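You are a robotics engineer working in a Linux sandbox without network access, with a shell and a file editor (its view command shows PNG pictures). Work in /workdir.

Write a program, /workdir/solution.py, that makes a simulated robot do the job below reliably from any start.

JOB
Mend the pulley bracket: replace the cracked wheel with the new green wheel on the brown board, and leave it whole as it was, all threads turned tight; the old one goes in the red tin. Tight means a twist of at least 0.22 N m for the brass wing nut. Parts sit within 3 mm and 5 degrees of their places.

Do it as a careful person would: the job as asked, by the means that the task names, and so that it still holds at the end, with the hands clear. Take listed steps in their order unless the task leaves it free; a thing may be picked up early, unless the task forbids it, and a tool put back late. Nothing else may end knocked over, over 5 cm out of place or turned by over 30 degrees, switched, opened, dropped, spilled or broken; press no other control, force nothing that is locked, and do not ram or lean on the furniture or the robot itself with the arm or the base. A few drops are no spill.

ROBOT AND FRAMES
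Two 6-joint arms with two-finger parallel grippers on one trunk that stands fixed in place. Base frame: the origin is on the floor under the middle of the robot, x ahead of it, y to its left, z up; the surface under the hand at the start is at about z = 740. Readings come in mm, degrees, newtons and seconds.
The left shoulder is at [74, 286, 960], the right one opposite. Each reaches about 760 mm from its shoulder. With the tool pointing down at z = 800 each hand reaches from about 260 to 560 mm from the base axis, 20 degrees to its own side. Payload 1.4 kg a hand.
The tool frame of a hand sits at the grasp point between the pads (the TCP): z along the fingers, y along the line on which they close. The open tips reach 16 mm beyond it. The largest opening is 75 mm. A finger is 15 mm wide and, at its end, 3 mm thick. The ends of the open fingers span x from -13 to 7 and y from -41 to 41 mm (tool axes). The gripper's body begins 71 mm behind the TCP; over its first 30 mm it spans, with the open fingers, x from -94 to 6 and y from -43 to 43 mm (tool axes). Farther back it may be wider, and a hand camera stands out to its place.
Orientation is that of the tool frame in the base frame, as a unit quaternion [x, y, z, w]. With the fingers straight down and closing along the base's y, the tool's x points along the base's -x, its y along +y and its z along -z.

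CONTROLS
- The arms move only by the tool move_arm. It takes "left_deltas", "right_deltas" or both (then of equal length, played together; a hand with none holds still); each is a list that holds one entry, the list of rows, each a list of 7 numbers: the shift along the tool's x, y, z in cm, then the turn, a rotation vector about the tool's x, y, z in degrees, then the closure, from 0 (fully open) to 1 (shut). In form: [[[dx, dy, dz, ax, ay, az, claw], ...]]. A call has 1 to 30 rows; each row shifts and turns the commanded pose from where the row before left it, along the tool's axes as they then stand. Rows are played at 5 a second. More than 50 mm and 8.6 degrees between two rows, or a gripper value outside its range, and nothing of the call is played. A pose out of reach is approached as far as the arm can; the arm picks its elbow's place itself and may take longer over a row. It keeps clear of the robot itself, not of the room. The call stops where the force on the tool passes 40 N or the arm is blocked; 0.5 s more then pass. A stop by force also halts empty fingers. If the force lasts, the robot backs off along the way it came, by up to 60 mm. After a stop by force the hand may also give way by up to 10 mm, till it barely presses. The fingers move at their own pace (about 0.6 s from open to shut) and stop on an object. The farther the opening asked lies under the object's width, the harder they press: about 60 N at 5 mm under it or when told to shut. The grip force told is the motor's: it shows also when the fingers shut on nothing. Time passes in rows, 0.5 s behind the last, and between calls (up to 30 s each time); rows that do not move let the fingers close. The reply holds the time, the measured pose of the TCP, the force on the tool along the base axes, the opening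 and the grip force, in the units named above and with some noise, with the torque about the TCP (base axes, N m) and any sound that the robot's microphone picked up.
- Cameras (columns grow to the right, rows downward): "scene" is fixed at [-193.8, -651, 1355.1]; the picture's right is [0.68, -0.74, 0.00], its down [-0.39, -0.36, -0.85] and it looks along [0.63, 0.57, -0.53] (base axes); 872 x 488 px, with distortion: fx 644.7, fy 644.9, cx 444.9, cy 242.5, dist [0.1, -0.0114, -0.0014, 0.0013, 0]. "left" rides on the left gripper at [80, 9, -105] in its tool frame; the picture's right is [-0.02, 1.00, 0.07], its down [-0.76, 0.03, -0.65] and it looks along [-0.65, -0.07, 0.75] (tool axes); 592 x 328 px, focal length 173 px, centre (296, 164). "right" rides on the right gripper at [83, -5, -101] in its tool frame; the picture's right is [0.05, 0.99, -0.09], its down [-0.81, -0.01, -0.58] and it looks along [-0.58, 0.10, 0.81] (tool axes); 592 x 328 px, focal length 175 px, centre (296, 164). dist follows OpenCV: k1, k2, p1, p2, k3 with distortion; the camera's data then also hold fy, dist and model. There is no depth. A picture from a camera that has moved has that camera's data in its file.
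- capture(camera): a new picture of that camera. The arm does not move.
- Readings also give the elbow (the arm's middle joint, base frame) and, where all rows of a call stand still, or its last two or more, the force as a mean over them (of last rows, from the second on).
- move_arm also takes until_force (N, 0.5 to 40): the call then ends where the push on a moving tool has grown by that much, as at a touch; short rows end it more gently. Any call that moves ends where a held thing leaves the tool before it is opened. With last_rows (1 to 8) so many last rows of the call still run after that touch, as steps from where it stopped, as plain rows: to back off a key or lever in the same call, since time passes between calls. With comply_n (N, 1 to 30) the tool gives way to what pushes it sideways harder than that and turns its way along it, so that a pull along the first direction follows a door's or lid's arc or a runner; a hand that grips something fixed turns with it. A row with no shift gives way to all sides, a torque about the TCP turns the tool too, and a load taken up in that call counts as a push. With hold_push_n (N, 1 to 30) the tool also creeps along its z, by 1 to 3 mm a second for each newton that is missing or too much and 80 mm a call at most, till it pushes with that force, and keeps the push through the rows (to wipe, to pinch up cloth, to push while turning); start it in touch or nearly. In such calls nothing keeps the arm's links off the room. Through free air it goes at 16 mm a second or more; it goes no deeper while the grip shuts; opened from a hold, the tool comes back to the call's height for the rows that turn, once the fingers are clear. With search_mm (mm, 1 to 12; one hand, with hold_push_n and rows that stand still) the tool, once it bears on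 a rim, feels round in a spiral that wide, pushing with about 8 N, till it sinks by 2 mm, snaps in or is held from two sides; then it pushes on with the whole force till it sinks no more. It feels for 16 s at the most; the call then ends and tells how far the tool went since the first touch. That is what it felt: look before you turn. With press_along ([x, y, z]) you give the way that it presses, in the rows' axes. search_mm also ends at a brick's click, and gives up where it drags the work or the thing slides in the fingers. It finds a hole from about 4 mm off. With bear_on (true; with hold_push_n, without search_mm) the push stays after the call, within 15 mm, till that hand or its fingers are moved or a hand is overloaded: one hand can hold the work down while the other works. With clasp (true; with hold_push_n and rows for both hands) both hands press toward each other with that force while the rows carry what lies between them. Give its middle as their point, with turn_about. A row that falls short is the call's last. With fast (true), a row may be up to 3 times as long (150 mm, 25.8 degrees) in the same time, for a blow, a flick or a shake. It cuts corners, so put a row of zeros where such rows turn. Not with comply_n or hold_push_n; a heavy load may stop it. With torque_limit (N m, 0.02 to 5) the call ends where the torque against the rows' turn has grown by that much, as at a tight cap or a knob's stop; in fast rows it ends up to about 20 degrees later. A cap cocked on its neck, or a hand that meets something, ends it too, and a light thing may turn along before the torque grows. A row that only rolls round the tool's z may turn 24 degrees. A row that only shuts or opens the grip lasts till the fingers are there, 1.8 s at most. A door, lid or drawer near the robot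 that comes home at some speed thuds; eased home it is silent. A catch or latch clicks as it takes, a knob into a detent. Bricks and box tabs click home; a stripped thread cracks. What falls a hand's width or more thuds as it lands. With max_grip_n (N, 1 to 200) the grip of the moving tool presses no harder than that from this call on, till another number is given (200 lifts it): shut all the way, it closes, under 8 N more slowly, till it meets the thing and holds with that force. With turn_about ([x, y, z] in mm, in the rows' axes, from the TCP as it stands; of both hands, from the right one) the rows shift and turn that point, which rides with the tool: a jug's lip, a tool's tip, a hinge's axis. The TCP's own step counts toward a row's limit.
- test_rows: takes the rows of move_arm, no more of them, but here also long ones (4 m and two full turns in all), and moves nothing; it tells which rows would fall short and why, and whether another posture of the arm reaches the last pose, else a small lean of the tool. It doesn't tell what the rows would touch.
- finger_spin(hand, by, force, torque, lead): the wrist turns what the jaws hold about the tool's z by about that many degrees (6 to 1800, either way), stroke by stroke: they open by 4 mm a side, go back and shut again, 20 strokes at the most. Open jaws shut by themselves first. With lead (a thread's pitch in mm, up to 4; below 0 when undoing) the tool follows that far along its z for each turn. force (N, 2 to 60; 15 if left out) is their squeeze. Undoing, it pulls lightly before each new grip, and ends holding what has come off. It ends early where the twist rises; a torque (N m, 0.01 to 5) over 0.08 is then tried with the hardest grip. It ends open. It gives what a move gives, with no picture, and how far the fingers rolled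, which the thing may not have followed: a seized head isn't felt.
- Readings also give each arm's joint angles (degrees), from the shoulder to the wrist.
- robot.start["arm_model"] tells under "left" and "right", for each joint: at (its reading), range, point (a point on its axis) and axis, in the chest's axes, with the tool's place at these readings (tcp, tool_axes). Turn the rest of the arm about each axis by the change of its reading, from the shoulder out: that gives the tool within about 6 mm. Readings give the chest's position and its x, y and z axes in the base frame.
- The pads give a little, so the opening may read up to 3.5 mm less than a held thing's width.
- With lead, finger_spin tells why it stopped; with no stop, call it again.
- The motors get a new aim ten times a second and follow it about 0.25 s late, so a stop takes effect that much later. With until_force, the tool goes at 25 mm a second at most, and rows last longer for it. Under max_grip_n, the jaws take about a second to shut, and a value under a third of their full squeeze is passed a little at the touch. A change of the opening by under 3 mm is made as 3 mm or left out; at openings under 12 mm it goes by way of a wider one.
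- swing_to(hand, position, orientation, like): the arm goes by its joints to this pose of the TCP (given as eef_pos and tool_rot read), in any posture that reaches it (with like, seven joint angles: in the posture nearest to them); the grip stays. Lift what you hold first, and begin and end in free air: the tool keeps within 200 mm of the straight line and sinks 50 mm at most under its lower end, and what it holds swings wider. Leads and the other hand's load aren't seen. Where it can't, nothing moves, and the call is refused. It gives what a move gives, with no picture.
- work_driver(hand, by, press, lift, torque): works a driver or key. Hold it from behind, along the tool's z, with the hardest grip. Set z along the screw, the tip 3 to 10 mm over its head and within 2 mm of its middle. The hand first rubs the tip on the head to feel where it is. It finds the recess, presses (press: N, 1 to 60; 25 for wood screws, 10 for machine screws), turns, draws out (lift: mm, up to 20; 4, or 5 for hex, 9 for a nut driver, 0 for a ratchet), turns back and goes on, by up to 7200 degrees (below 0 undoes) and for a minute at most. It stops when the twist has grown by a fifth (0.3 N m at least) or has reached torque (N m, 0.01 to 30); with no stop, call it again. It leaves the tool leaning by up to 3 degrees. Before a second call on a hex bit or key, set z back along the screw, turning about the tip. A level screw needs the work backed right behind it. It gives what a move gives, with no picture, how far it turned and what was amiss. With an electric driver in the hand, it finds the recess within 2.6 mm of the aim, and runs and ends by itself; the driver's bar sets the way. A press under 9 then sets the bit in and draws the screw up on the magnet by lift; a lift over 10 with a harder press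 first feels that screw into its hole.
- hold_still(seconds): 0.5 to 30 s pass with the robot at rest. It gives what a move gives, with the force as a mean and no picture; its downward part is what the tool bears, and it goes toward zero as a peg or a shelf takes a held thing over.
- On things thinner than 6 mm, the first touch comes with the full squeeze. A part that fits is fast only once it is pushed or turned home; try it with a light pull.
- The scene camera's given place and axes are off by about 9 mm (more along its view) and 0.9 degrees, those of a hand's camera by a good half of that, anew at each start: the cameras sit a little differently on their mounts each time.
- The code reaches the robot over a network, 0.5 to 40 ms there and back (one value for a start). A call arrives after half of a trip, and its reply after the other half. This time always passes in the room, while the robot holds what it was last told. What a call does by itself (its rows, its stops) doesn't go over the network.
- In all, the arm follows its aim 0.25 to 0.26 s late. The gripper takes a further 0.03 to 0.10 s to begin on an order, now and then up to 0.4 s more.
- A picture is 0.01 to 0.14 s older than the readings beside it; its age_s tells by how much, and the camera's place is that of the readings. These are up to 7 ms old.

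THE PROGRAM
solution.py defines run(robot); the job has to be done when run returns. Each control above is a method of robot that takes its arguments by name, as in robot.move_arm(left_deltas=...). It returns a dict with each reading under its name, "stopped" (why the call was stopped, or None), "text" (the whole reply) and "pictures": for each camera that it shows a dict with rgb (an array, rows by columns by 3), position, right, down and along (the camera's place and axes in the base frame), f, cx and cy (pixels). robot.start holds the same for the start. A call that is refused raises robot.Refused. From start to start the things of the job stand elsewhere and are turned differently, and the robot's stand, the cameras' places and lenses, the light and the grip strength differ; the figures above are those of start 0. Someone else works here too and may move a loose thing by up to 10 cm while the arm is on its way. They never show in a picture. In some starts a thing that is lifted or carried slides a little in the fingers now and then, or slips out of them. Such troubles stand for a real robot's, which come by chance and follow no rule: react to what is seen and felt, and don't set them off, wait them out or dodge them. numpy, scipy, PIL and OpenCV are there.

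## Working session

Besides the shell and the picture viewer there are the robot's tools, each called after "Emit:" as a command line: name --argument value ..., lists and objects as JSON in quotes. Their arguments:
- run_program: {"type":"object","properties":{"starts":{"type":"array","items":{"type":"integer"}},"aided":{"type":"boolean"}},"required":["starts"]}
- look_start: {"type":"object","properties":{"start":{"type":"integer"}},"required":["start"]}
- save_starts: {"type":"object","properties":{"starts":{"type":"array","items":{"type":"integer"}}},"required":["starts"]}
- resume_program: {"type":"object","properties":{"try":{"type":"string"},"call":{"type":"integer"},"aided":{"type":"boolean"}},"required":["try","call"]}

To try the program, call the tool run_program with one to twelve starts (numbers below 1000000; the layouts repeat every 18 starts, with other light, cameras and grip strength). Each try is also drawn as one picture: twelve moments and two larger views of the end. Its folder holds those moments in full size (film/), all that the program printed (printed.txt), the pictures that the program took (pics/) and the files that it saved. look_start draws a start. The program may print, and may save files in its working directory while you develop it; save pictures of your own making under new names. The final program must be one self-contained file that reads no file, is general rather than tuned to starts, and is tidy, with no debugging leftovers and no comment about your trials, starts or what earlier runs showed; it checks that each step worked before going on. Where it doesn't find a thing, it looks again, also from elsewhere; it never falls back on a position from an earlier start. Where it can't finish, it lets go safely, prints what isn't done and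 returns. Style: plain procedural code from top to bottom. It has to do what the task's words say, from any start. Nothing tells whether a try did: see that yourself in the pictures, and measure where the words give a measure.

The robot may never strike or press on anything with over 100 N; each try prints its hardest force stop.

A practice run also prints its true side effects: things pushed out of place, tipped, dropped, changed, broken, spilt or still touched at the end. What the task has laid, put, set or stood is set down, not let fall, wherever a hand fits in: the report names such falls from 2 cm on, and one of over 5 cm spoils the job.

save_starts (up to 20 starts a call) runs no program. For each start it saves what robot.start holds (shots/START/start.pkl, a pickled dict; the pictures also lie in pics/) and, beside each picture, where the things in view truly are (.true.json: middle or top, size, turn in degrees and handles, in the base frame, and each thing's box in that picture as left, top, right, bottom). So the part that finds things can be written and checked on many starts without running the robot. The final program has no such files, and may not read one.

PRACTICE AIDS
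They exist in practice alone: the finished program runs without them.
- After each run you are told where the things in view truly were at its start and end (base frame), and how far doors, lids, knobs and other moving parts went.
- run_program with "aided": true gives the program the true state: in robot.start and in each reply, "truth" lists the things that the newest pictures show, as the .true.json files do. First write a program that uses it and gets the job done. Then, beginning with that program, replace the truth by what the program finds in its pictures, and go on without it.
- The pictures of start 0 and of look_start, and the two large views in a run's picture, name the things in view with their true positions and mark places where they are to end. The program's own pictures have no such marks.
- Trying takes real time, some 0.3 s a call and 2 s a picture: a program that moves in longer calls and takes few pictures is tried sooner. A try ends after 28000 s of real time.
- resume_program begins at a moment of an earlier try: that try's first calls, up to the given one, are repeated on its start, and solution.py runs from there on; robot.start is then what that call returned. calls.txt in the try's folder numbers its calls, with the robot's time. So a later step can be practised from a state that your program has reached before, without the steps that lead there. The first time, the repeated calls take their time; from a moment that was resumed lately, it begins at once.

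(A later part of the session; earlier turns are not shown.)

```bash
cd /workdir && wc -l dev/src/* && ls runs | tail -14 && for s in 48 49 50 51 52 53 54 55 60 61 63 65; do echo "--- $s"; grep -a -E 'TROUBLE|>>' runs/019_start$s/log.txt | cut -c1-200 | head -12; done
```

```text
  126 dev/src/a_head.py
  238 dev/src/b_arm.py
   62 dev/src/c_shapes.py
  369 dev/src/d_vision.py
  174 dev/src/e_parts.py
  159 dev/src/f_handle.py
  395 dev/src/g_job.py
 1523 total
018_start46
018_start47
019_start48
019_start49
019_start50
019_start51
019_start52
019_start53
019_start54
019_start55
019_start60
019_start61
019_start63
019_start65
--- 48
[43 44s]    >> heard: pop
[46 53s]    >> stopped in row 10 (right hand): the held thing left the tool; the commanded pose is now the measured one
[46 53s] !!TROUBLE a move was cut short
[78 86s] !!TROUBLE the fingers missed the right cap
[87 97s] !!TROUBLE the fingers missed the right cap
[97 108s] !!TROUBLE the fingers missed the right cap
--- 49
[42 44s]    >> heard: pop
[84 88s]    >> heard: pop
[380 515s]    >> stopped in row 9 (right hand): the torque grew by the amount asked; the commanded pose is now the measured one
[456 638s]    >> stopped in row 8 (left hand): the torque grew by the amount asked; the commanded pose is now the measured one
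[498 673s]    >> heard: snap
[538 708s]    >> heard: snap
--- 50
[39 41s]    >> heard: pop
[78 82s]    >> heard: pop
[385 533s]    >> stopped in row 9 (right hand): the torque grew by the amount asked; the commanded pose is now the measured one
[462 656s]    >> stopped in row 9 (left hand): the torque grew by the amount asked; the commanded pose is now the measured one
[511 697s]    >> heard: snap
[545 727s]    >> heard: snap
--- 51
[39 42s]    >> heard: pop
[77 83s]    >> heard: pop
[342 495s]    >> stopped in row 9 (right hand): the torque grew by the amount asked; the commanded pose is now the measured one
[434 630s]    >> stopped in row 9 (left hand): the torque grew by the amount asked; the commanded pose is now the measured one
[477 666s]    >> heard: snap
[506 692s]    >> heard: snap
--- 52
[38 42s]    >> heard: pop
[76 82s]    >> heard: pop
[354 505s]    >> stopped in row 9 (right hand): the torque grew by the amount asked; the commanded pose is now the measured one
[437 631s]    >> stopped in row 8 (left hand): the torque grew by the amount asked; the commanded pose is now the measured one
[483 670s]    >> heard: snap
[518 700s]    >> heard: snap
--- 53
[41 41s]    >> heard: pop
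[79 83s]    >> heard: pop
[350 503s]    >> stopped in row 9 (right hand): the torque grew by the amount asked; the commanded pose is now the measured one
[432 633s]    >> stopped in row 10 (left hand): the torque grew by the amount asked; the commanded pose is now the measured one
[478 672s]    >> heard: snap
[507 699s]    >> heard: snap
--- 54
[40 62s]    >> heard: pop
[81 105s]    >> heard: pop
[378 540s]    >> stopped in row 9 (right hand): the torque grew by the amount asked; the commanded pose is now the measured one
[464 671s]    >> stopped in row 9 (left hand): the torque grew by the amount asked; the commanded pose is now the measured one
[519 715s]    >> heard: snap
[549 742s]    >> heard: snap
--- 55
[40 46s]    >> heard: pop
[78 87s]    >> heard: pop
[370 529s]    >> stopped in row 8 (right hand): the torque grew by the amount asked; the commanded pose is now the measured one
[452 657s]    >> stopped in row 9 (left hand): the torque grew by the amount asked; the commanded pose is now the measured one
[507 704s]    >> heard: snap
[542 734s]    >> heard: snap
--- 60
[41 44s]    >> heard: pop
[79 83s]    >> heard: pop
[371 514s]    >> stopped in row 9 (right hand): the torque grew by the amount asked; the commanded pose is now the measured one
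[457 644s]    >> stopped in row 9 (left hand): the torque grew by the amount asked; the commanded pose is now the measured one
[505 683s]    >> heard: snap
[529 705s]    >> heard: snap
--- 61
[39 42s]    >> heard: pop
[80 86s]    >> heard: pop
[357 511s]    >> stopped in row 10 (right hand): the torque grew by the amount asked; the commanded pose is now the measured one
[444 643s]    >> stopped in row 9 (left hand): the torque grew by the amount asked; the commanded pose is now the measured one
[540 720s]    >> heard: snap
[570 747s]    >> heard: snap
--- 63
[41 43s]    >> heard: pop
[74 80s]    >> heard: pop
[362 510s]    >> stopped in row 7 (right hand): the torque grew by the amount asked; the commanded pose is now the measured one
[437 630s]    >> stopped in row 9 (left hand): the torque grew by the amount asked; the commanded pose is now the measured one
[479 666s]    >> heard: snap
[506 690s]    >> heard: snap
--- 65
[40 54s]    >> heard: pop
[78 94s]    >> heard: pop
[357 517s]    >> stopped in row 6 (right hand): the torque grew by the amount asked; the commanded pose is now the measured one
[440 646s]    >> stopped in row 10 (left hand): the torque grew by the amount asked; the commanded pose is now the measured one
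[489 686s]    >> heard: snap
[522 715s]    >> heard: snap
```

```bash
cd /workdir && cat dev/src/a_head* dev/src/b_arm*
```

```text
"""Replace the cracked wheel of the pulley bracket.

The work is planned in the board frame: its origin lies on the board under the
middle of the bracket, x points away from the robot, y along the bracket to its
wall plate, z up. Lengths are in mm, angles in degrees, poses are 4x4 matrices.
A hand's pose is that of its pinch point, just behind the fingertips.
"""
import cv2
import numpy as np
from scipy.optimize import least_squares
from scipy.spatial import ConvexHull, cKDTree
from scipy.spatial.transform import Rotation

HANDS = ("left", "right")
SIDE = {"left": 1, "right": -1}
OTHER = {"left": "right", "right": "left"}

# The arm: places of its first joints, link lengths and joint ranges.
ARM_BASE = np.array([60.0, 300.0, 960.0])
SHOULDER, UPPER_ARM, FOREARM, WRIST, FOREARM_BEND = 20.0, 264.0, 252.2, 73.8, 13.77
WRIST_TO_TCP = np.array([44.0, 0.0, 166.5])
JOINT_LOW = np.array([-145.0, -88.0, 30.0, -88.0, -88.0, -118.0])
JOINT_HIGH = np.array([145.0, 118.0, 175.0, 88.0, 88.0, 118.0])
JOINT_STIFFNESS = np.array([450.0, 450.0, 450.0, 12.0, 12.0, 12.0])
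PINCH = np.array([1.0, 0.0, 11.0])
FULL_OPENING = 75.0
# Outline of a finger as its camera sees it: tool x, thickness, tool z.
FINGER = np.array([[-39.1, 0, -33.6], [-16.4, 0, 1.8], [-3.8, 0, 16], [6.7, 0, 16],
                   [7.5, 2.5, 16], [7.3, 5.2, 2.1], [7.5, 7.4, -11.3], [7.5, 15.3, -30.2],
                   [7.5, 21.7, -45.6]])

# The bracket: places of its axles and studs, and heights of the parts' undersides.
AXLES = (-99.0, -33.0, 33.0, 99.0)
STUD_Y, STUD_TOP, AXLE_TOP = 155.0, 63.5, 30.0
WHEEL_SEAT, BAR_SEAT, NUT_SEAT, THREAD_TOP, CAP_SEAT = 6.0, 23.5, 31.5, 39.0, 55.5
PITCH = 1.25
BOARD_X, BOARD_Y, TABLE = (-150.0, 70.0), (-450.0, 450.0), -8.0
TIN_INSIDE, TIN_FLOOR = (50.0, 40.0), 4.0

# For each kind of part: height of the pinch over its underside, width there, jaw opening.
GRASPS = {"cap": (11.0, 15.0, 32.0), "nut": (10.0, 15.6, 26.0),
          "bar": (9.0, 22.0, 36.0), "wheel": (11.5, 52.0, 61.0)}
BAR_GRASP_Y = 131.0
RESTING_PLACES = {"cap": (-120, 195), "nut": (-120, 135), "bar": (-66, 0), "wheel": (-116, 55)}
LEANS = [(lean, 0) for lean in range(15, 39)]
BAR_LEANS = LEANS[:15] + [(30, slant) for slant in range(13)]
TIP = 9.0
CLEAR = 95.0
TIGHT = 0.45
FORK_GAP, FORK_UP, SWING = 24.0, 74.0, 100.0
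HUB_FLAT = -22.5
PLAY = {1: 46.0, -1: 52.0}

state = {}
arms = {}
parts = {}


class Failed(Exception):
    """A step of the job did not work."""


# ---------------------------------------------------------------- geometry

def frame(rotation=np.eye(3), place=(0, 0, 0)):
    pose = np.eye(4)
    pose[:3, :3], pose[:3, 3] = rotation, place
    return pose


def shift(x=0.0, y=0.0, z=0.0):
    return frame(place=(x, y, z))


def turn(axes, degrees):
    return Rotation.from_euler(axes, degrees, degrees=True).as_matrix()


def upright(x, y, z, yaw=0.0):
    return frame(turn("z", yaw), (x, y, z))


def inverse(pose):
    return frame(pose[:3, :3].T, -pose[:3, :3].T @ pose[:3, 3])


def apply(pose, points):
    return np.asarray(points, float) @ pose[:3, :3].T + pose[:3, 3]


def turn_vector(rotation):
    return Rotation.from_matrix(rotation).as_rotvec(degrees=True)


def turn_by(vector):
    return Rotation.from_rotvec(vector, degrees=True).as_matrix()


def difference(pose, other):
    """Shift and turn, in the outer frame, that lead from other to pose."""
    return np.r_[pose[:3, 3] - other[:3, 3], turn_vector(pose[:3, :3] @ other[:3, :3].T)]


def displaced(pose, change):
    return frame(turn_by(change[3:]) @ pose[:3, :3], pose[:3, 3] + change[:3])


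def heading(vector):
    return np.degrees(np.arctan2(vector[1], vector[0]))


def wrap(angle, period=360.0):
    return (angle + period / 2) % period - period / 2


def tilt(pose):
    return np.degrees(np.arccos(np.clip(pose[2, 2], -1, 1)))


def length(vector):
    return float(np.linalg.norm(vector))


def hand_pose(place, yaw, lean, slant=0.0):
    """Fingers down, their tips leaning towards the heading yaw and slanting away from the robot."""
    return frame(turn("YZY", [-slant, yaw, 180 - lean]), place)
# ---------------------------------------------------------------- arm model

def forward(hand, joints):
    """Pose of the pinch point in the base frame."""
    pitch = np.cumsum(joints[1:4])
    angles = np.radians(pitch - [0, FOREARM_BEND, 0])
    links = np.array([UPPER_ARM, FOREARM, WRIST])
    out, bearing = SHOULDER + links @ np.sin(angles), np.radians(joints[0])
    wrist = ARM_BASE * [1, SIDE[hand], 1] + [out * np.cos(bearing), out * np.sin(bearing),
                                             links @ np.cos(angles)]
    rotation = turn("ZYX", [joints[0], pitch[2], joints[4]]) @ turn("z", joints[5])
    return frame(rotation, wrist + rotation @ (WRIST_TO_TCP + PINCH))


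def joints_for(hand, pose):
    """Joint angles for a pose in the base frame; out of reach, the elbow comes out straight."""
    rotation = pose[:3, :3]
    wrist = pose[:3, 3] - rotation @ (WRIST_TO_TCP + PINCH) - ARM_BASE * [1, SIDE[hand], 1]
    bearing = heading(wrist)
    pitch, side, roll = Rotation.from_matrix(turn("z", -bearing) @ rotation).as_euler("YXZ", True)
    pitch %= 360
    out = np.hypot(*wrist[:2]) - SHOULDER - WRIST * np.sin(np.radians(pitch))
    up = wrist[2] - WRIST * np.cos(np.radians(pitch))
    cosine = (out ** 2 + up ** 2 - UPPER_ARM ** 2 - FOREARM ** 2) / (2 * UPPER_ARM * FOREARM)
    bend = np.arccos(np.clip(cosine, -1, 1))
    shoulder = heading([up, out]) - heading([UPPER_ARM + FOREARM * np.cos(bend),
                                             FOREARM * np.sin(bend)])
    elbow = np.degrees(bend) + FOREARM_BEND
    return np.array([bearing, shoulder, elbow, pitch - shoulder - elbow, side, roll])


def joint_errors(errors, joints):
    """What the true joint angles have over their readings: offsets and sag."""
    sag = errors[9] * (np.sin(np.radians(joints[1])) - 0.6)
    return np.r_[0, errors[4] + sag, errors[5:9]]


def to_board(hand, joints, errors):
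    return inverse(upright(*errors[:4])) @ forward(hand, joints + joint_errors(errors, joints))


def motor_joints(hand, pose):
    """The joint readings at which the hand truly has this pose in the board frame."""
    arm = arms[hand]
    joints = joints_for(hand, upright(*arm["errors"][:4]) @ displaced(pose, -arm["rest"]))
    return joints - joint_errors(arm["errors"], joints)


def where(hand):
    """True pose of the hand in the board frame."""
    arm = arms[hand]
    return displaced(to_board(hand, joints_for(hand, arm["read"]), arm["errors"]), arm["rest"])


def in_reach(hand, pose):
    joints = motor_joints(hand, pose)
    return np.all((joints > JOINT_LOW) & (joints < JOINT_HIGH))


def least_lean(hand, stations, leans=LEANS):
    """The first lean and slant with which the hand reaches each place and heading, or None."""
    for lean in leans:
        if all(in_reach(hand, hand_pose(place, yaw, *lean)) for place, yaw in stations):
            return lean
    return None


def bearing_to(hand, place):
    base = apply(inverse(upright(*arms[hand]["errors"][:4])), ARM_BASE * [1, SIDE[hand], 1])
    return heading(np.asarray(place)[:2] - base[:2])


def learn_pose(hand, seen):
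    """Refit the board's place and the arm's joint errors to all poses seen so far."""
    arm = arms[hand]
    joints = joints_for(hand, arm["read"])
    if all(np.abs(joints - old).max() > 4 for old, _ in arm["sightings"]):
        arm["sightings"].append((joints, seen))

        def misfit(errors):
            gaps = [difference(pose, to_board(hand, old, errors)) * [1, 1, 1, 4, 4, 4]
                    for old, pose in arm["sightings"][-30:]]
            prior = (errors[4:] - [0, 0, 0, 0, 0, 0.7]) / [0.4, 0.4, 4, 4, 4, 0.4]
            return np.concatenate(gaps + [prior])

        arm["errors"] = least_squares(misfit, arm["errors"], loss="soft_l1", max_nfev=25).x
    arm["rest"] = difference(seen, to_board(hand, joints, arm["errors"]))


# ---------------------------------------------------------------- motion

def take_readings(reply):
    state["snaps"] += "snap" in reply["text"]
    for hand in HANDS:
        tcp = frame(Rotation.from_quat(reply[hand + "_tool_rot"]).as_matrix(),
                    reply[hand + "_eef_pos"])
        arms[hand].update(read=tcp @ shift(*PINCH), opening=reply[hand + "_opening"],
                          force=np.array(reply[hand + "_wrist_force"]),
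                          torque=np.array(reply[hand + "_ft_torque"]))


def row_to(hand, aim):
    arm = arms[hand]
    step = shift(*PINCH) @ inverse(arm["aim"]) @ aim @ shift(*-PINCH)
    way, spin = step[:3, 3].round(1), turn_vector(step[:3, :3]).round(1)
    arm["aim"] = arm["aim"] @ shift(*-PINCH) @ frame(turn_by(spin), way) @ shift(*PINCH)
    return np.r_[way / 10, spin, 1 - arm["gap"] / FULL_OPENING].tolist()


def play(tracks, **options):
    """Send each hand's motors through its poses in the base frame. False if that was cut short."""
    for first in range(0, max(map(len, tracks.values())), 30):
        deltas = {hand + "_deltas": [[row_to(hand, aim) for aim in aims[first:first + 30]]]
                  for hand, aims in tracks.items()}
        fast = any(length(row[:3]) > 4.9 or length(row[3:6]) > 8.5
                   for rows, in deltas.values() for row in rows)
        reply = state["robot"].move_arm(**deltas, fast=fast, **options)
        take_readings(reply)
        if reply["stopped"] or "out of reach" in reply["text"]:
            for hand in tracks:
                arms[hand]["aim"] = arms[hand]["read"]
            return False
    return True


def between(start, end, share):
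    """A pose on the way from start to end; the hand swings round by its front."""
    yaws = [wrap(heading(pose[:, 1]) - 90) for pose in (start, end)]
    first, last = (turn("z", -yaw) @ pose[:3, :3] for yaw, pose in zip(yaws, (start, end)))
    leaning = turn_by(share * turn_vector(last @ first.T)) @ first
    return frame(turn("z", np.interp(share, (0, 1), yaws)) @ leaning,
                 (start + share * (end - start))[:3, 3])


def pace(start, end, speed):
    """How much of a move is done after each of its rows, easing in and out."""
    half = difference(between(start, end, 0.5), start)
    way, swing = 2 * length(half[:3]), 2 * length(half[3:])
    if way < 5 and swing < 3:
        return [1.0]
    cruise = 5 * max(way / speed, swing / np.clip(0.7 * speed, 35, 110))
    weights = np.r_[0.5, np.ones(int(np.ceil(max(cruise - 1.3, 0)))), 0.6, 0.2]
    return np.cumsum(weights) / weights.sum()


def glide(*stops, speed=160.0):
    """Go straight from stop to stop; each holds poses in the base frame, by hand."""
    tracks = {hand: [arms[hand]["aim"]] for hand in stops[0]}
    for stop in stops:
        shares = max((pace(tracks[hand][-1], stop[hand], speed) for hand in stop), key=len)
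        for hand in stop:
            tracks[hand] += [between(tracks[hand][-1], stop[hand], share) for share in shares]
    return play({hand: track[1:] for hand, track in tracks.items()})


def aim_for(hand, pose):
    return forward(hand, motor_joints(hand, pose))


def move(*stops, speed=160.0):
    """Go straight from stop to stop; each holds poses in the board frame, by hand."""
    return glide(*({hand: aim_for(hand, pose) for hand, pose in stop.items()} for stop in stops),
                 speed=speed)


def raised(poses, by):
    return {hand: shift(z=by) @ pose for hand, pose in poses.items()}


def at_least(poses, height):
    return {hand: shift(z=max(height - pose[2, 3], 0)) @ pose for hand, pose in poses.items()}


def travel(poses, height=CLEAR):
    """Go to the poses, over the top of all that stands on the board."""
    here = {hand: where(hand) for hand in poses}
    gaps = [difference(poses[hand], here[hand]) for hand in poses]
    stops = [poses]
    if any(length(gap[:2]) > 12 or length(gap[3:]) > 25 for gap in gaps):
        stops = [at_least(end, height) for end in (here, poses)
                 if any(pose[2, 3] < height - 3 for pose in end.values())] + stops
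    if not move(*stops):
        raise Failed("a move was cut short")


def settle(poses, within=0.6):
    """In free air, take out what the soft joints leave between the hands and their poses."""
    for _ in range(3):
        if any(where(hand)[2, 3] > pose[2, 3] + 4 and arms[hand]["force"][2] > 12
               for hand, pose in poses.items()):
            raise Failed("something lay under the fingers")
        off = {hand: pose for hand, pose in poses.items()
               if length(difference(pose, where(hand)) * [1, 1, 0.5, 0.3, 0.3, 0.3]) > within}
        if not off:
            return
        for hand in off:
            arm = arms[hand]
            arm["aim"] = displaced(arm["aim"], 0.8 * difference(arm["read"], arm["aim"]))
        move(off, speed=40)


def set_fingers(hands, opening, squeeze=200.0):
    for hand in hands:
        arms[hand]["gap"] = opening
    play({hand: [arms[hand]["aim"]] * 2 for hand in hands}, max_grip_n=squeeze)


def push(poses, way, force, step=3.0):
    """Go up or down by way in short steps; each hand stops where it meets the force.

    Gives the poses last asked for, and the hands that met the force."""
    resting = {hand: arms[hand]["force"][2] for hand in poses}
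    poses, met = dict(poses), []
    count = int(np.ceil(abs(way) / step))
    for _ in range(count):
        going = raised({hand: poses[hand] for hand in poses if hand not in met}, way / count)
        poses.update(going)
        whole = move(going)
        met += [hand for hand in going
                if not whole or (resting[hand] - arms[hand]["force"][2]) * np.sign(way) > force]
        note("  push", *["%s %.1f>%.1f F%.1f" % (h[0], poses[h][2, 3], where(h)[2, 3], arms[h]["force"][2] - resting[h]) for h in going])  #DEV
        if len(met) == len(poses) or np.ptp([pose[2, 3] for pose in poses.values()]) > 14:
            break
    return poses, met


def go_home(*hands):
    travel({hand: hand_pose((-80, SIDE[hand] * 220, 110), 0, 15) for hand in hands})


def loaded_aim(hand, pose, force):
    """The aim at which the soft joints press straight down with this force at this pose."""
    joints = motor_joints(hand, pose)
    levers = np.array([forward(hand, joints + step)[2, 3] - forward(hand, joints)[2, 3]
                       for step in 0.01 * np.eye(6)]) / np.radians(0.01) / 1000
    return forward(hand, joints - np.degrees(force * levers / JOINT_STIFFNESS))
```

```bash
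cd /workdir && cat dev/src/c_shapes* dev/src/d_vision*
```

```text
# ---------------------------------------------------------------- shapes

def solid(corners, outline=True):
    """A convex body: its faces' planes, and its edges in short pieces with their two faces."""
    hull = ConvexHull(np.array(corners, float))
    ends, faces = [], []
    for index, neighbours in enumerate(hull.neighbors):
        for other in neighbours[neighbours > index]:
            pair = hull.equations[[index, other]]
            if outline and pair[0, :3] @ pair[1, :3] < 0.9999:
                a, b = hull.points[np.intersect1d(hull.simplices[index], hull.simplices[other])]
                stops = np.linspace(a, b, int(length(b - a) / 20) + 2)
                ends += zip(stops[:-1], stops[1:])
                faces += [pair] * (len(stops) - 1)
    return {"corners": hull.points[hull.vertices],
            "planes": np.unique(hull.equations.round(5), axis=0),
            "ends": np.reshape(ends, (-1, 2, 3)), "faces": np.reshape(faces, (-1, 2, 4))}


def block(xs, ys, zs):
    return solid([(x, y, z) for x in xs for y in ys for z in zs])


def turned(profile, y=0.0, outline=True):
    """A round body about an upright axis, from pairs of radius and height."""
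    angles = np.linspace(0, 2 * np.pi, 36 if profile[0][0] > 10 else 20, endpoint=False)
    return solid([(r * np.cos(a), y + r * np.sin(a), z) for r, z in profile for a in angles],
                 outline)


def hole(radius, z, y=0.0):
    return turned([(radius, z), (radius - 0.05, z + 0.01)], y)


def make_shapes():
    """Bodies of each kind of thing, about the middle of its underside."""
    bracket = [block((-149.9, 69.6), (-449.5, 449.5), (-7.5, 0)),
               block((-21.65, 21.65), (-194.5, 189.1), (0, 5.4)),
               block((-44.9, 44.9), (189.1, 195), (0, 69.7))]
    bracket += [turned([(4, 5.4), (4, AXLE_TOP)], y) for y in AXLES]
    for s in (-1, 1):
        bracket += [turned([(7.5, 5.4), (7.5, BAR_SEAT)], s * STUD_Y, outline=False),
                    turned([(4, BAR_SEAT), (4, STUD_TOP - 1), (3.2, STUD_TOP)], s * STUD_Y),
                    block((-13.8, 13.8), (s * 195.7, s * 204.4), (0, 5.7))]
        bracket += [block((t * 22.6, t * 31.4), (s * 141.2, s * 168.8), (0, 5.7)) for t in (-1, 1)]
    wing = [(7, 2.5), (12.6, 3.2), (20, 12.4), (18.2, 19.8), (12.2, 19.8), (7, 9.9)]
    nut = [turned([(7.8, 0), (7.8, 10)])]
    nut += [solid([(x, s * y, z) for y, z in wing for x in (-1.75, 1.75)]) for s in (-1, 1)]
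    bar = [block((-11, 11), (-172, 172), (0, 7.85))]
    bar += [hole(4.85, 7.85, y) for y in AXLES + (-STUD_Y, STUD_Y)]
    angles = np.radians(np.r_[0:360:30, 89.9:360:90] + 0.05)
    ways = np.c_[np.cos(angles), np.sin(angles)]
    tin = [solid([(*corner, z) for radius, z in ((5, 0), (8, 28.8), (7, 30))
                  for corner in np.sign(ways) * [47, 37] + radius * ways])]
    return {"bracket": bracket, "nut": nut, "bar": bar, "tin": tin,
            "wheel": [turned([(25.9, 0), (25.9, 15.8)]), hole(4.6, 15.8)],
            "cap": [turned([(7.45, 0), (7.45, 14.5), (5, 17)])]}


SHAPES = make_shapes()


# ---------------------------------------------------------------- fitting shapes to pictures

def camera_pose(picture):
    axes = np.array([picture["right"], picture["down"], picture["along"]], float).T
    return frame(Rotation.from_matrix(axes).as_matrix(), picture["position"])


def make_view(picture):
    """A picture ready for use; 'pose' is its camera's pose, 'hidden' marks what the hands cover."""
    rgb = np.asarray(picture["rgb"], np.float32)
    return {"rgb": rgb, "light": (rgb / 255) ** 2.2, "f": picture["f"],
            "centre": np.array([picture["cx"], picture["cy"]]) - 0.5,
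            "pose": camera_pose(picture), "hidden": np.zeros(rgb.shape[:2], np.uint8)}


def project(view, points):
    """Pixels of points that are given in the camera's frame."""
    return view["f"] * points[..., :2] / np.maximum(points[..., 2:], 1.0) + view["centre"]


def pixels_of(view, points):
    return project(view, apply(inverse(view["pose"]), points))


def on_level(view, pixels, height):
    """Where the rays through these pixels meet a level plane."""
    rays = np.c_[(np.reshape(pixels, (-1, 2)) - view["centre"]) / view["f"],
                 np.ones(np.size(pixels) // 2)] @ view["pose"][:3, :3].T
    eye = view["pose"][:3, 3]
    return eye + rays * (height - eye[2]) / np.minimum(rays[:, 2:], -1e-3)


def sample(image, pixels, method=cv2.INTER_LINEAR):
    pixels = pixels.astype(np.float32)
    return cv2.remap(image, pixels[..., 0], pixels[..., 1], method)


def in_sight(view, pixels):
    rows, columns = view["hidden"].shape
    inside = np.all((pixels > 5) & (pixels < [columns - 6, rows - 6]), axis=1)
    x, y = pixels[inside].round().astype(int).T
    inside[inside] = view["hidden"][y, x] == 0
    return inside


def silhouette(view, hulls, grow=0):
    """Mask of convex point sets that are given in the camera's frame."""
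    mask = np.zeros_like(view["hidden"])
    for points in hulls:
        if points[:, 2].max() > 10:
            cv2.fillConvexPoly(mask, cv2.convexHull(project(view, points).round().astype(np.int32)), 1)
    return cv2.dilate(mask, np.ones((2 * grow + 1, 2 * grow + 1), np.uint8))


def gripper_hulls(opening):
    """Convex point sets that cover a gripper, about its pinch point."""
    tip = np.vstack([FINGER[1:7], [-25, 0, -11.3]])
    root = np.array([FINGER[6], FINGER[1], [8, 36, -66], [8, 0, -72], [-66, 0, -72], [-66, 28, -72]])
    hulls = [(half + [0, opening / 2, 0]) * [1, s, 1] for half in (tip, root) for s in (-1, 1)]
    hulls.append(np.array([(x, y, z) for x in (8, -94) for y in (-50, 50) for z in (-64, -110)]))
    return [hull - PINCH for hull in hulls]


def covered(body, eye, points):
    """Which of the points the body hides from the eye."""
    normals, offsets = body["planes"][:, :3], body["planes"][:, 3] + 0.2
    slope = (points - eye) @ normals.T
    crossing = -(normals @ eye + offsets) / np.where(np.abs(slope) < 1e-9, 1e-9, slope)
    enter = np.where(slope < 0, crossing, 0).max(axis=1)
    return enter < np.where(slope >= 0, crossing, 1).min(axis=1).clip(max=1)


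def outline_points(view, things, screens=()):
    """Points about 2 px apart on the visible edges of things, with directions and weights.

    Things and screens are pairs of a kind and a pose in the camera's frame."""
    pieces = []
    for kind, pose in things:
        eye = np.r_[inverse(pose)[:3, 3], 1]
        for body in SHAPES[kind]:
            front = body["faces"] @ eye > 0
            sharp = np.sum(body["faces"][:, 0, :3] * body["faces"][:, 1, :3], axis=1) < 0.5
            shown = (front[:, 0] != front[:, 1]) | (front[:, 0] & sharp)
            pieces.append(apply(pose, body["ends"][shown]))
    ends = np.vstack(pieces)
    ends = ends[ends[:, :, 2].min(axis=1) > 25]
    spans = np.linalg.norm(project(view, ends[:, 1]) - project(view, ends[:, 0]), axis=1)
    counts = np.ceil(spans / 2.2).clip(1, 60).astype(int)
    piece = np.repeat(np.arange(len(ends)), counts)
    along = (np.arange(len(piece)) - (np.cumsum(counts) - counts)[piece] + 0.5) / counts[piece]
    ways = (ends[:, 1] - ends[:, 0])[piece]
    points = ends[piece, 0] + along[:, None] * ways
    keep = np.nonzero(in_sight(view, project(view, points)) & (spans[piece] > 0.1))[0]
    for kind, pose in list(things) + list(screens):
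        back = inverse(pose)
        for body in SHAPES[kind]:
            keep = keep[~covered(body, back[:3, 3], apply(back, points[keep]))]
    return points[keep], ways[keep], (spans / counts / 2.2)[piece][keep]


def image_normals(view, points, ways):
    pixels = project(view, points)
    along = project(view, points + 1e-3 * ways) - pixels
    along /= np.linalg.norm(along, axis=1, keepdims=True) + 1e-12
    return pixels, along[:, ::-1] * [-1, 1]


def edges_across(view, pixels, normals, reach):
    """Offsets and strengths of the picture's edges along each normal."""
    steps = np.arange(-reach - 1, reach + 1.01, 0.5)
    lines = pixels[:, None] + steps[:, None] * normals[:, None]
    aside = (normals[:, ::-1] * [1, -1])[:, None]
    light = sum(sample(view["light"], lines + k * aside, cv2.INTER_CUBIC) for k in (-1, 0, 1)) / 3
    slope = np.linalg.norm(light[:, 2:] - light[:, :-2], axis=2)
    before, here, after = slope[:, :-2], slope[:, 1:-1], slope[:, 2:]
    contrast = 116 * here / (np.abs(light[:, 2:-2]).mean(axis=2) + 0.01) ** 0.55
    peak = (here >= before) & (here > after) & (contrast > 8)
    peak &= here > 0.3 * cv2.dilate(here, np.ones((1, 9), np.uint8))
    offsets = steps[2:-2] + 0.25 * (before - after) / np.minimum(before - 2 * here + after, -1e-9)
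    return np.where(peak, offsets, 0), peak * contrast / (contrast + 25)


def crowded(pixels, normals):
    """Which outline points have another edge so near that the two blur together."""
    a, b = cKDTree(pixels).query_pairs(2.8, output_type="ndarray").T
    gap = pixels[b] - pixels[a]
    across = np.abs(np.sum(gap * normals[a], axis=1))
    beside = (across > 0.6) & (np.sum(gap ** 2, axis=1) - across ** 2 < 1.5)
    return np.isin(np.arange(len(pixels)), np.r_[a[beside], b[beside]])


def fit_edges(view, things, pose, slack, screens=(), reaches=(6, 4, 2.5, 2)):
    """Move a rigid group of things till its outline lies on the picture's edges.

    The pose is the group's, in the camera's frame; slack tells how far it may be off along
    and about its own axes. Gives the new pose, the share of the outline that found an edge,
    and how many points that share amounts to."""
    stiffness = 0.5 / np.r_[slack[:3], np.radians(slack[3:])] ** 2
    moved = np.zeros(6)
    for reach in reaches:
        points, ways, weights = outline_points(view, [(k, pose @ p) for k, p in things], screens)
        if len(points) < 8:
            return pose, 0.0, 0.0
        pixels, normals = image_normals(view, points, ways)
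        weights = weights * np.where(crowded(pixels, normals), 0.2, 1)
        offsets, strengths = edges_across(view, pixels, normals, reach)
        local, every = apply(inverse(pose), points), np.arange(len(points))
        for _ in range(5):
            points = apply(pose, local)
            gaps = offsets - np.sum((project(view, points) - pixels) * normals, axis=1)[:, None]
            votes = strengths / (1 + (gaps / (0.6 * reach - 0.7)) ** 2) ** 2
            best = votes.argmax(axis=1)
            gap, weight = gaps[every, best], votes[every, best] * weights
            depth = points[:, 2:]
            pull = np.c_[normals, -np.sum(normals * points[:, :2] / depth, axis=1)]
            pull = (view["f"] / depth * pull) @ pose[:3, :3]
            slopes = np.c_[pull, np.cross(local, pull)]
            step = np.linalg.solve(slopes.T @ (slopes * weight[:, None]) + np.diag(stiffness),
                                   slopes.T @ (weight * gap) - stiffness * moved)
            moved += step
            pose = pose @ frame(turn_by(np.degrees(step[3:])), step[:3])
    found = weights @ ((np.abs(gap) < 0.8) & (weight > 0))
    return pose, found / weights.sum(), found


def merit(fit):
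    return fit[1] ** 3 * fit[2]


def edge_maps(view):
    """How much edge there is around each pixel, for twelve directions."""
    if "edges" not in view:
        smooth = cv2.GaussianBlur(view["rgb"], (0, 0), 0.7)
        dx, dy = cv2.Sobel(smooth, -1, 1, 0) / 8, cv2.Sobel(smooth, -1, 0, 1) / 8
        xx, yy, xy = np.sum(dx * dx, axis=2), np.sum(dy * dy, axis=2), np.sum(dx * dy, axis=2)
        angle, strength = 0.5 * np.arctan2(2 * xy, xx - yy), (xx + yy) / (xx + yy + 144)
        maps = [strength * np.cos(angle - k * np.pi / 12) ** 8 * (view["hidden"] == 0)
                for k in range(12)]
        view["edges"] = np.array([cv2.GaussianBlur(m, (0, 0), 1.5)
                                  - 0.7 * cv2.GaussianBlur(m, (0, 0), 6) for m in maps])
    return view["edges"]


def slide_search(view, things, pose, span):
    """The group's pose, slid by up to span pixels to where its outline meets most edges."""
    points, ways, weights = outline_points(view, [(k, pose @ p) for k, p in things])
    if len(points) < 8:
        return 0.0, pose
    maps = np.pad(edge_maps(view), ((0, 0), (span, span), (span, span)))
    pixels, normals = image_normals(view, points, ways)
    bins = np.round(heading(normals.T) / 15).astype(int) % 12
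    score = sum(weight * maps[k, y:y + 2 * span + 1, x:x + 2 * span + 1]
                for k, (x, y), weight in zip(bins, pixels.round().astype(int), weights))
    y, x = np.array(np.unravel_index(score.argmax(), score.shape)) - span
    scale = np.median(points[:, 2]) / view["f"]
    return score.max(), shift(x * scale, y * scale) @ pose


# ---------------------------------------------------------------- where the hands are

def finger_outline(opening):
    """Points on both fingers' outlines, about the pinch point, and the outlines' directions."""
    points, ways = [], []
    for s in (-1, 1):
        corners = (FINGER + [0, opening / 2, 0]) * [1, s, 1] - PINCH
        for a, b, count in zip(corners[:-1], corners[1:], (14, 5, 4, 2, 6, 6, 8, 8)):
            points += [a + (k + 0.5) / count * (b - a) for k in range(count)]
            ways += [s * (b - a)] * count
    return np.array(points), np.array(ways)


def calibrate_mount(hand, view):
    """Find how the camera sits on its gripper from the fingers' dark outlines."""
    arm = arms[hand]
    given = inverse(arm["read"]) @ view["pose"]
    points, ways = finger_outline(arm["opening"])
    _, normals = image_normals(view, apply(inverse(given), points), ways @ given[:3, :3])
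    grey = cv2.GaussianBlur(np.log(view["rgb"].max(axis=2) + 20), (0, 0), 0.8)
    grid = np.mgrid[-13:13.1:1.0, -13:13.1:1.0, -21:21.1:2.0].reshape(3, -1).T
    pixels = project(view, apply(inverse(given), points) - grid[:, None])
    contrast = sample(grey, pixels + 1.5 * normals) - sample(grey, pixels - 1.5 * normals)
    change = np.r_[grid[np.abs(contrast.clip(-0.5, 0.5).sum(axis=1)).argmax()], 0, 0, 0]

    def outline_at(change):
        return project(view, apply(inverse(given @ frame(turn_by(change[3:]), change[:3])), points))

    for reach in (3, 2):
        pixels = outline_at(change)
        offsets, strengths = edges_across(view, pixels, normals, reach)
        edge = pixels + normals * offsets[np.arange(len(points)), strengths.argmax(axis=1), None]
        weights = strengths.max(axis=1) * 3

        def misfit(change):
            gaps = np.sum((outline_at(change) - edge) * normals, axis=1)
            return np.r_[gaps * weights, change[3:] / 0.35]

        result = least_squares(misfit, change, loss="cauchy")
        change = result.x
    share = np.mean((np.abs(result.fun[:-3]) < 1) & (weights > 0))
    return given @ frame(turn_by(change[3:]), change[:3]), share


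def holders(name):
    return [hand for hand in HANDS if arms[hand]["load"] == name]


def pose_of(name):
    hands = holders(name)
    return where(hands[0]) @ arms[hands[0]]["grip"] if hands else parts[name]["pose"]


def fixed_things():
    """The bracket on its board and the parts that are known to sit on it."""
    return [("bracket", np.eye(4))] + [(part["kind"], part["pose"]) for part in parts.values()
                                       if part["at"] == "bracket"]


def hide_hands(view):
    """Mark what the grippers and their loads cover in a view."""
    hulls = []
    for hand in HANDS:
        if "errors" in arms[hand]:
            pose = inverse(view["pose"]) @ where(hand)
            hulls += [apply(pose, hull) for hull in gripper_hulls(arms[hand]["opening"])
                      if hand == view["hand"] or apply(pose, hull)[:, 2].min() > 10]
    view["hidden"] = silhouette(view, hulls, 2)


def locate_camera(view, guess, search=False):
    """Fit the bracket to a view. Gives the camera's pose and how well it fits."""
    things, start = fixed_things(), inverse(guess)
    screens = [(part["kind"], inverse(view["pose"]) @ pose_of(name))
               for name, part in parts.items() if part["at"] in ("hand", "board")]
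    slack, reaches = (1, 1.5, 0.7, 0.2, 0.2, 0.2), (6, 4, 2.5, 2)
    if search:
        start = slide_search(view, things, start, 30)[1]
        slack, reaches = (60, 60, 60, 14, 14, 14), (12, 8, 5, 3, 2)
    hand = where(view["hand"])
    pose, share, count = fit_edges(view, [(kind, inverse(hand) @ pose) for kind, pose in things],
                                   start @ hand, slack, screens, reaches)
    return hand @ inverse(pose), share, count


def search_camera(view, best, rounds):
    """Try to better a poor fit of the camera's pose by starting from poses around it."""
    chance = np.random.default_rng(0)
    for _ in range(rounds):
        if best[1] > 0.87:
            break
        jolt = frame(turn_by(chance.normal(0, 2.5, 3)), chance.normal(0, 14, 3))
        best = max(best, locate_camera(view, jolt @ best[0], search=True), key=merit)
    return best


def photograph(hand):
    view = make_view(state["robot"].capture(camera=hand)["pictures"][hand])
    view["hand"] = hand
    return view


def look(hand, learn=True):
    """Take a picture with a hand's camera and tell from it where the hand truly is."""
    arm, view = arms[hand], photograph(hand)
    view["pose"] = where(hand) @ arm["mount"]
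    hide_hands(view)
    fit = locate_camera(view, view["pose"])
    if fit[1] < 0.8:
        fit = max(fit, locate_camera(view, view["pose"], search=True), key=merit)
    pose, share, count = search_camera(view, fit, 20 if len(arm["sightings"]) < 4 else 0)
    view["sure"] = share > 0.55 and count > 60
    note("look", hand, "%.2f %d" % (share, count), difference(pose @ inverse(arm["mount"]), where(hand)), view=view, pose=pose)  #DEV
    if view["sure"]:
        view["pose"] = pose
        if learn:
            learn_pose(hand, pose @ inverse(arm["mount"]))
    return view


def green_mask(view):
    red, green, blue = np.moveaxis(cv2.GaussianBlur(view["rgb"], (0, 0), 0.8) + 4, 2, 0)
    return (green > 1.25 * red) & (green > 1.05 * blue) & (green > 35) & (view["hidden"] == 0)


def bracket_guesses(view, level):
    """Likely places of the bracket in the base frame, each with the axle that lacks green."""
    ground = np.mgrid[250:750:4, -500:500:4].transpose(1, 2, 0).astype(float)
    green = sample(green_mask(view).astype(np.float32),
                   pixels_of(view, np.dstack([ground, np.full(ground.shape[:2], level + 18)])))
    green = np.tanh(6 * cv2.GaussianBlur(green, (0, 0), 3))
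    cells = np.dstack(np.meshgrid(np.arange(green.shape[1]), np.arange(green.shape[0])))
    guesses = {}
    for yaw in range(-36, 37, 2):
        along = turn("z", yaw)[1::-1, 1] / 4
        wheels = [sample(green, cells + y * along) for y in AXLES]
        for odd in range(4):
            score = sum(wheels) - 2 * wheels[odd]
            if score.max() > guesses.get(odd, (0,))[0]:
                x, y = ground[np.unravel_index(score.argmax(), score.shape)]
                guesses[odd] = (score.max(), np.array([x, y, level, yaw]))
    return [guess for _, guess in sorted(guesses.values(), key=lambda g: -g[0])]


def find_bracket(hand):
    """Look over the table till the hand's camera has found its own fingers and the bracket."""
    arm, side = arms[hand], SIDE[hand]
    for x, y, z, yaw in ((380, 180, 940, 0), (400, 130, 960, -10), (350, 260, 920, -10)):
        glide({hand: hand_pose((x, side * y, z), side * yaw, 18)})
        view = photograph(hand)
        arm["mount"], fingers = calibrate_mount(hand, view)
        view["pose"] = arm["read"] @ arm["mount"]
        fits = []
        for guess in bracket_guesses(view, 748.0):
            arm["errors"] = np.r_[guess, np.zeros(6)]
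            view["pose"] = where(hand) @ arm["mount"]
            hide_hands(view)
            fits.append(search_camera(view, locate_camera(view, view["pose"], search=True), 20))
            if fits[-1][1] > 0.87:
                break
        pose, share, count = max(fits, key=merit, default=(None, 0, 0))
        note("find", hand, fingers, [(round(float(f[1]), 2), int(f[2])) for f in fits], view=view, pose=pose)  #DEV
        if fingers > 0.7 and share > 0.82 and count > 250:
            board = arm["read"] @ arm["mount"] @ inverse(pose)
            arm["errors"][:4] = [*board[:3, 3], heading(board[:, 0])]
            learn_pose(hand, pose @ inverse(arm["mount"]))
            view["pose"] = pose
            return view
    raise Failed("the bracket was not found")
```

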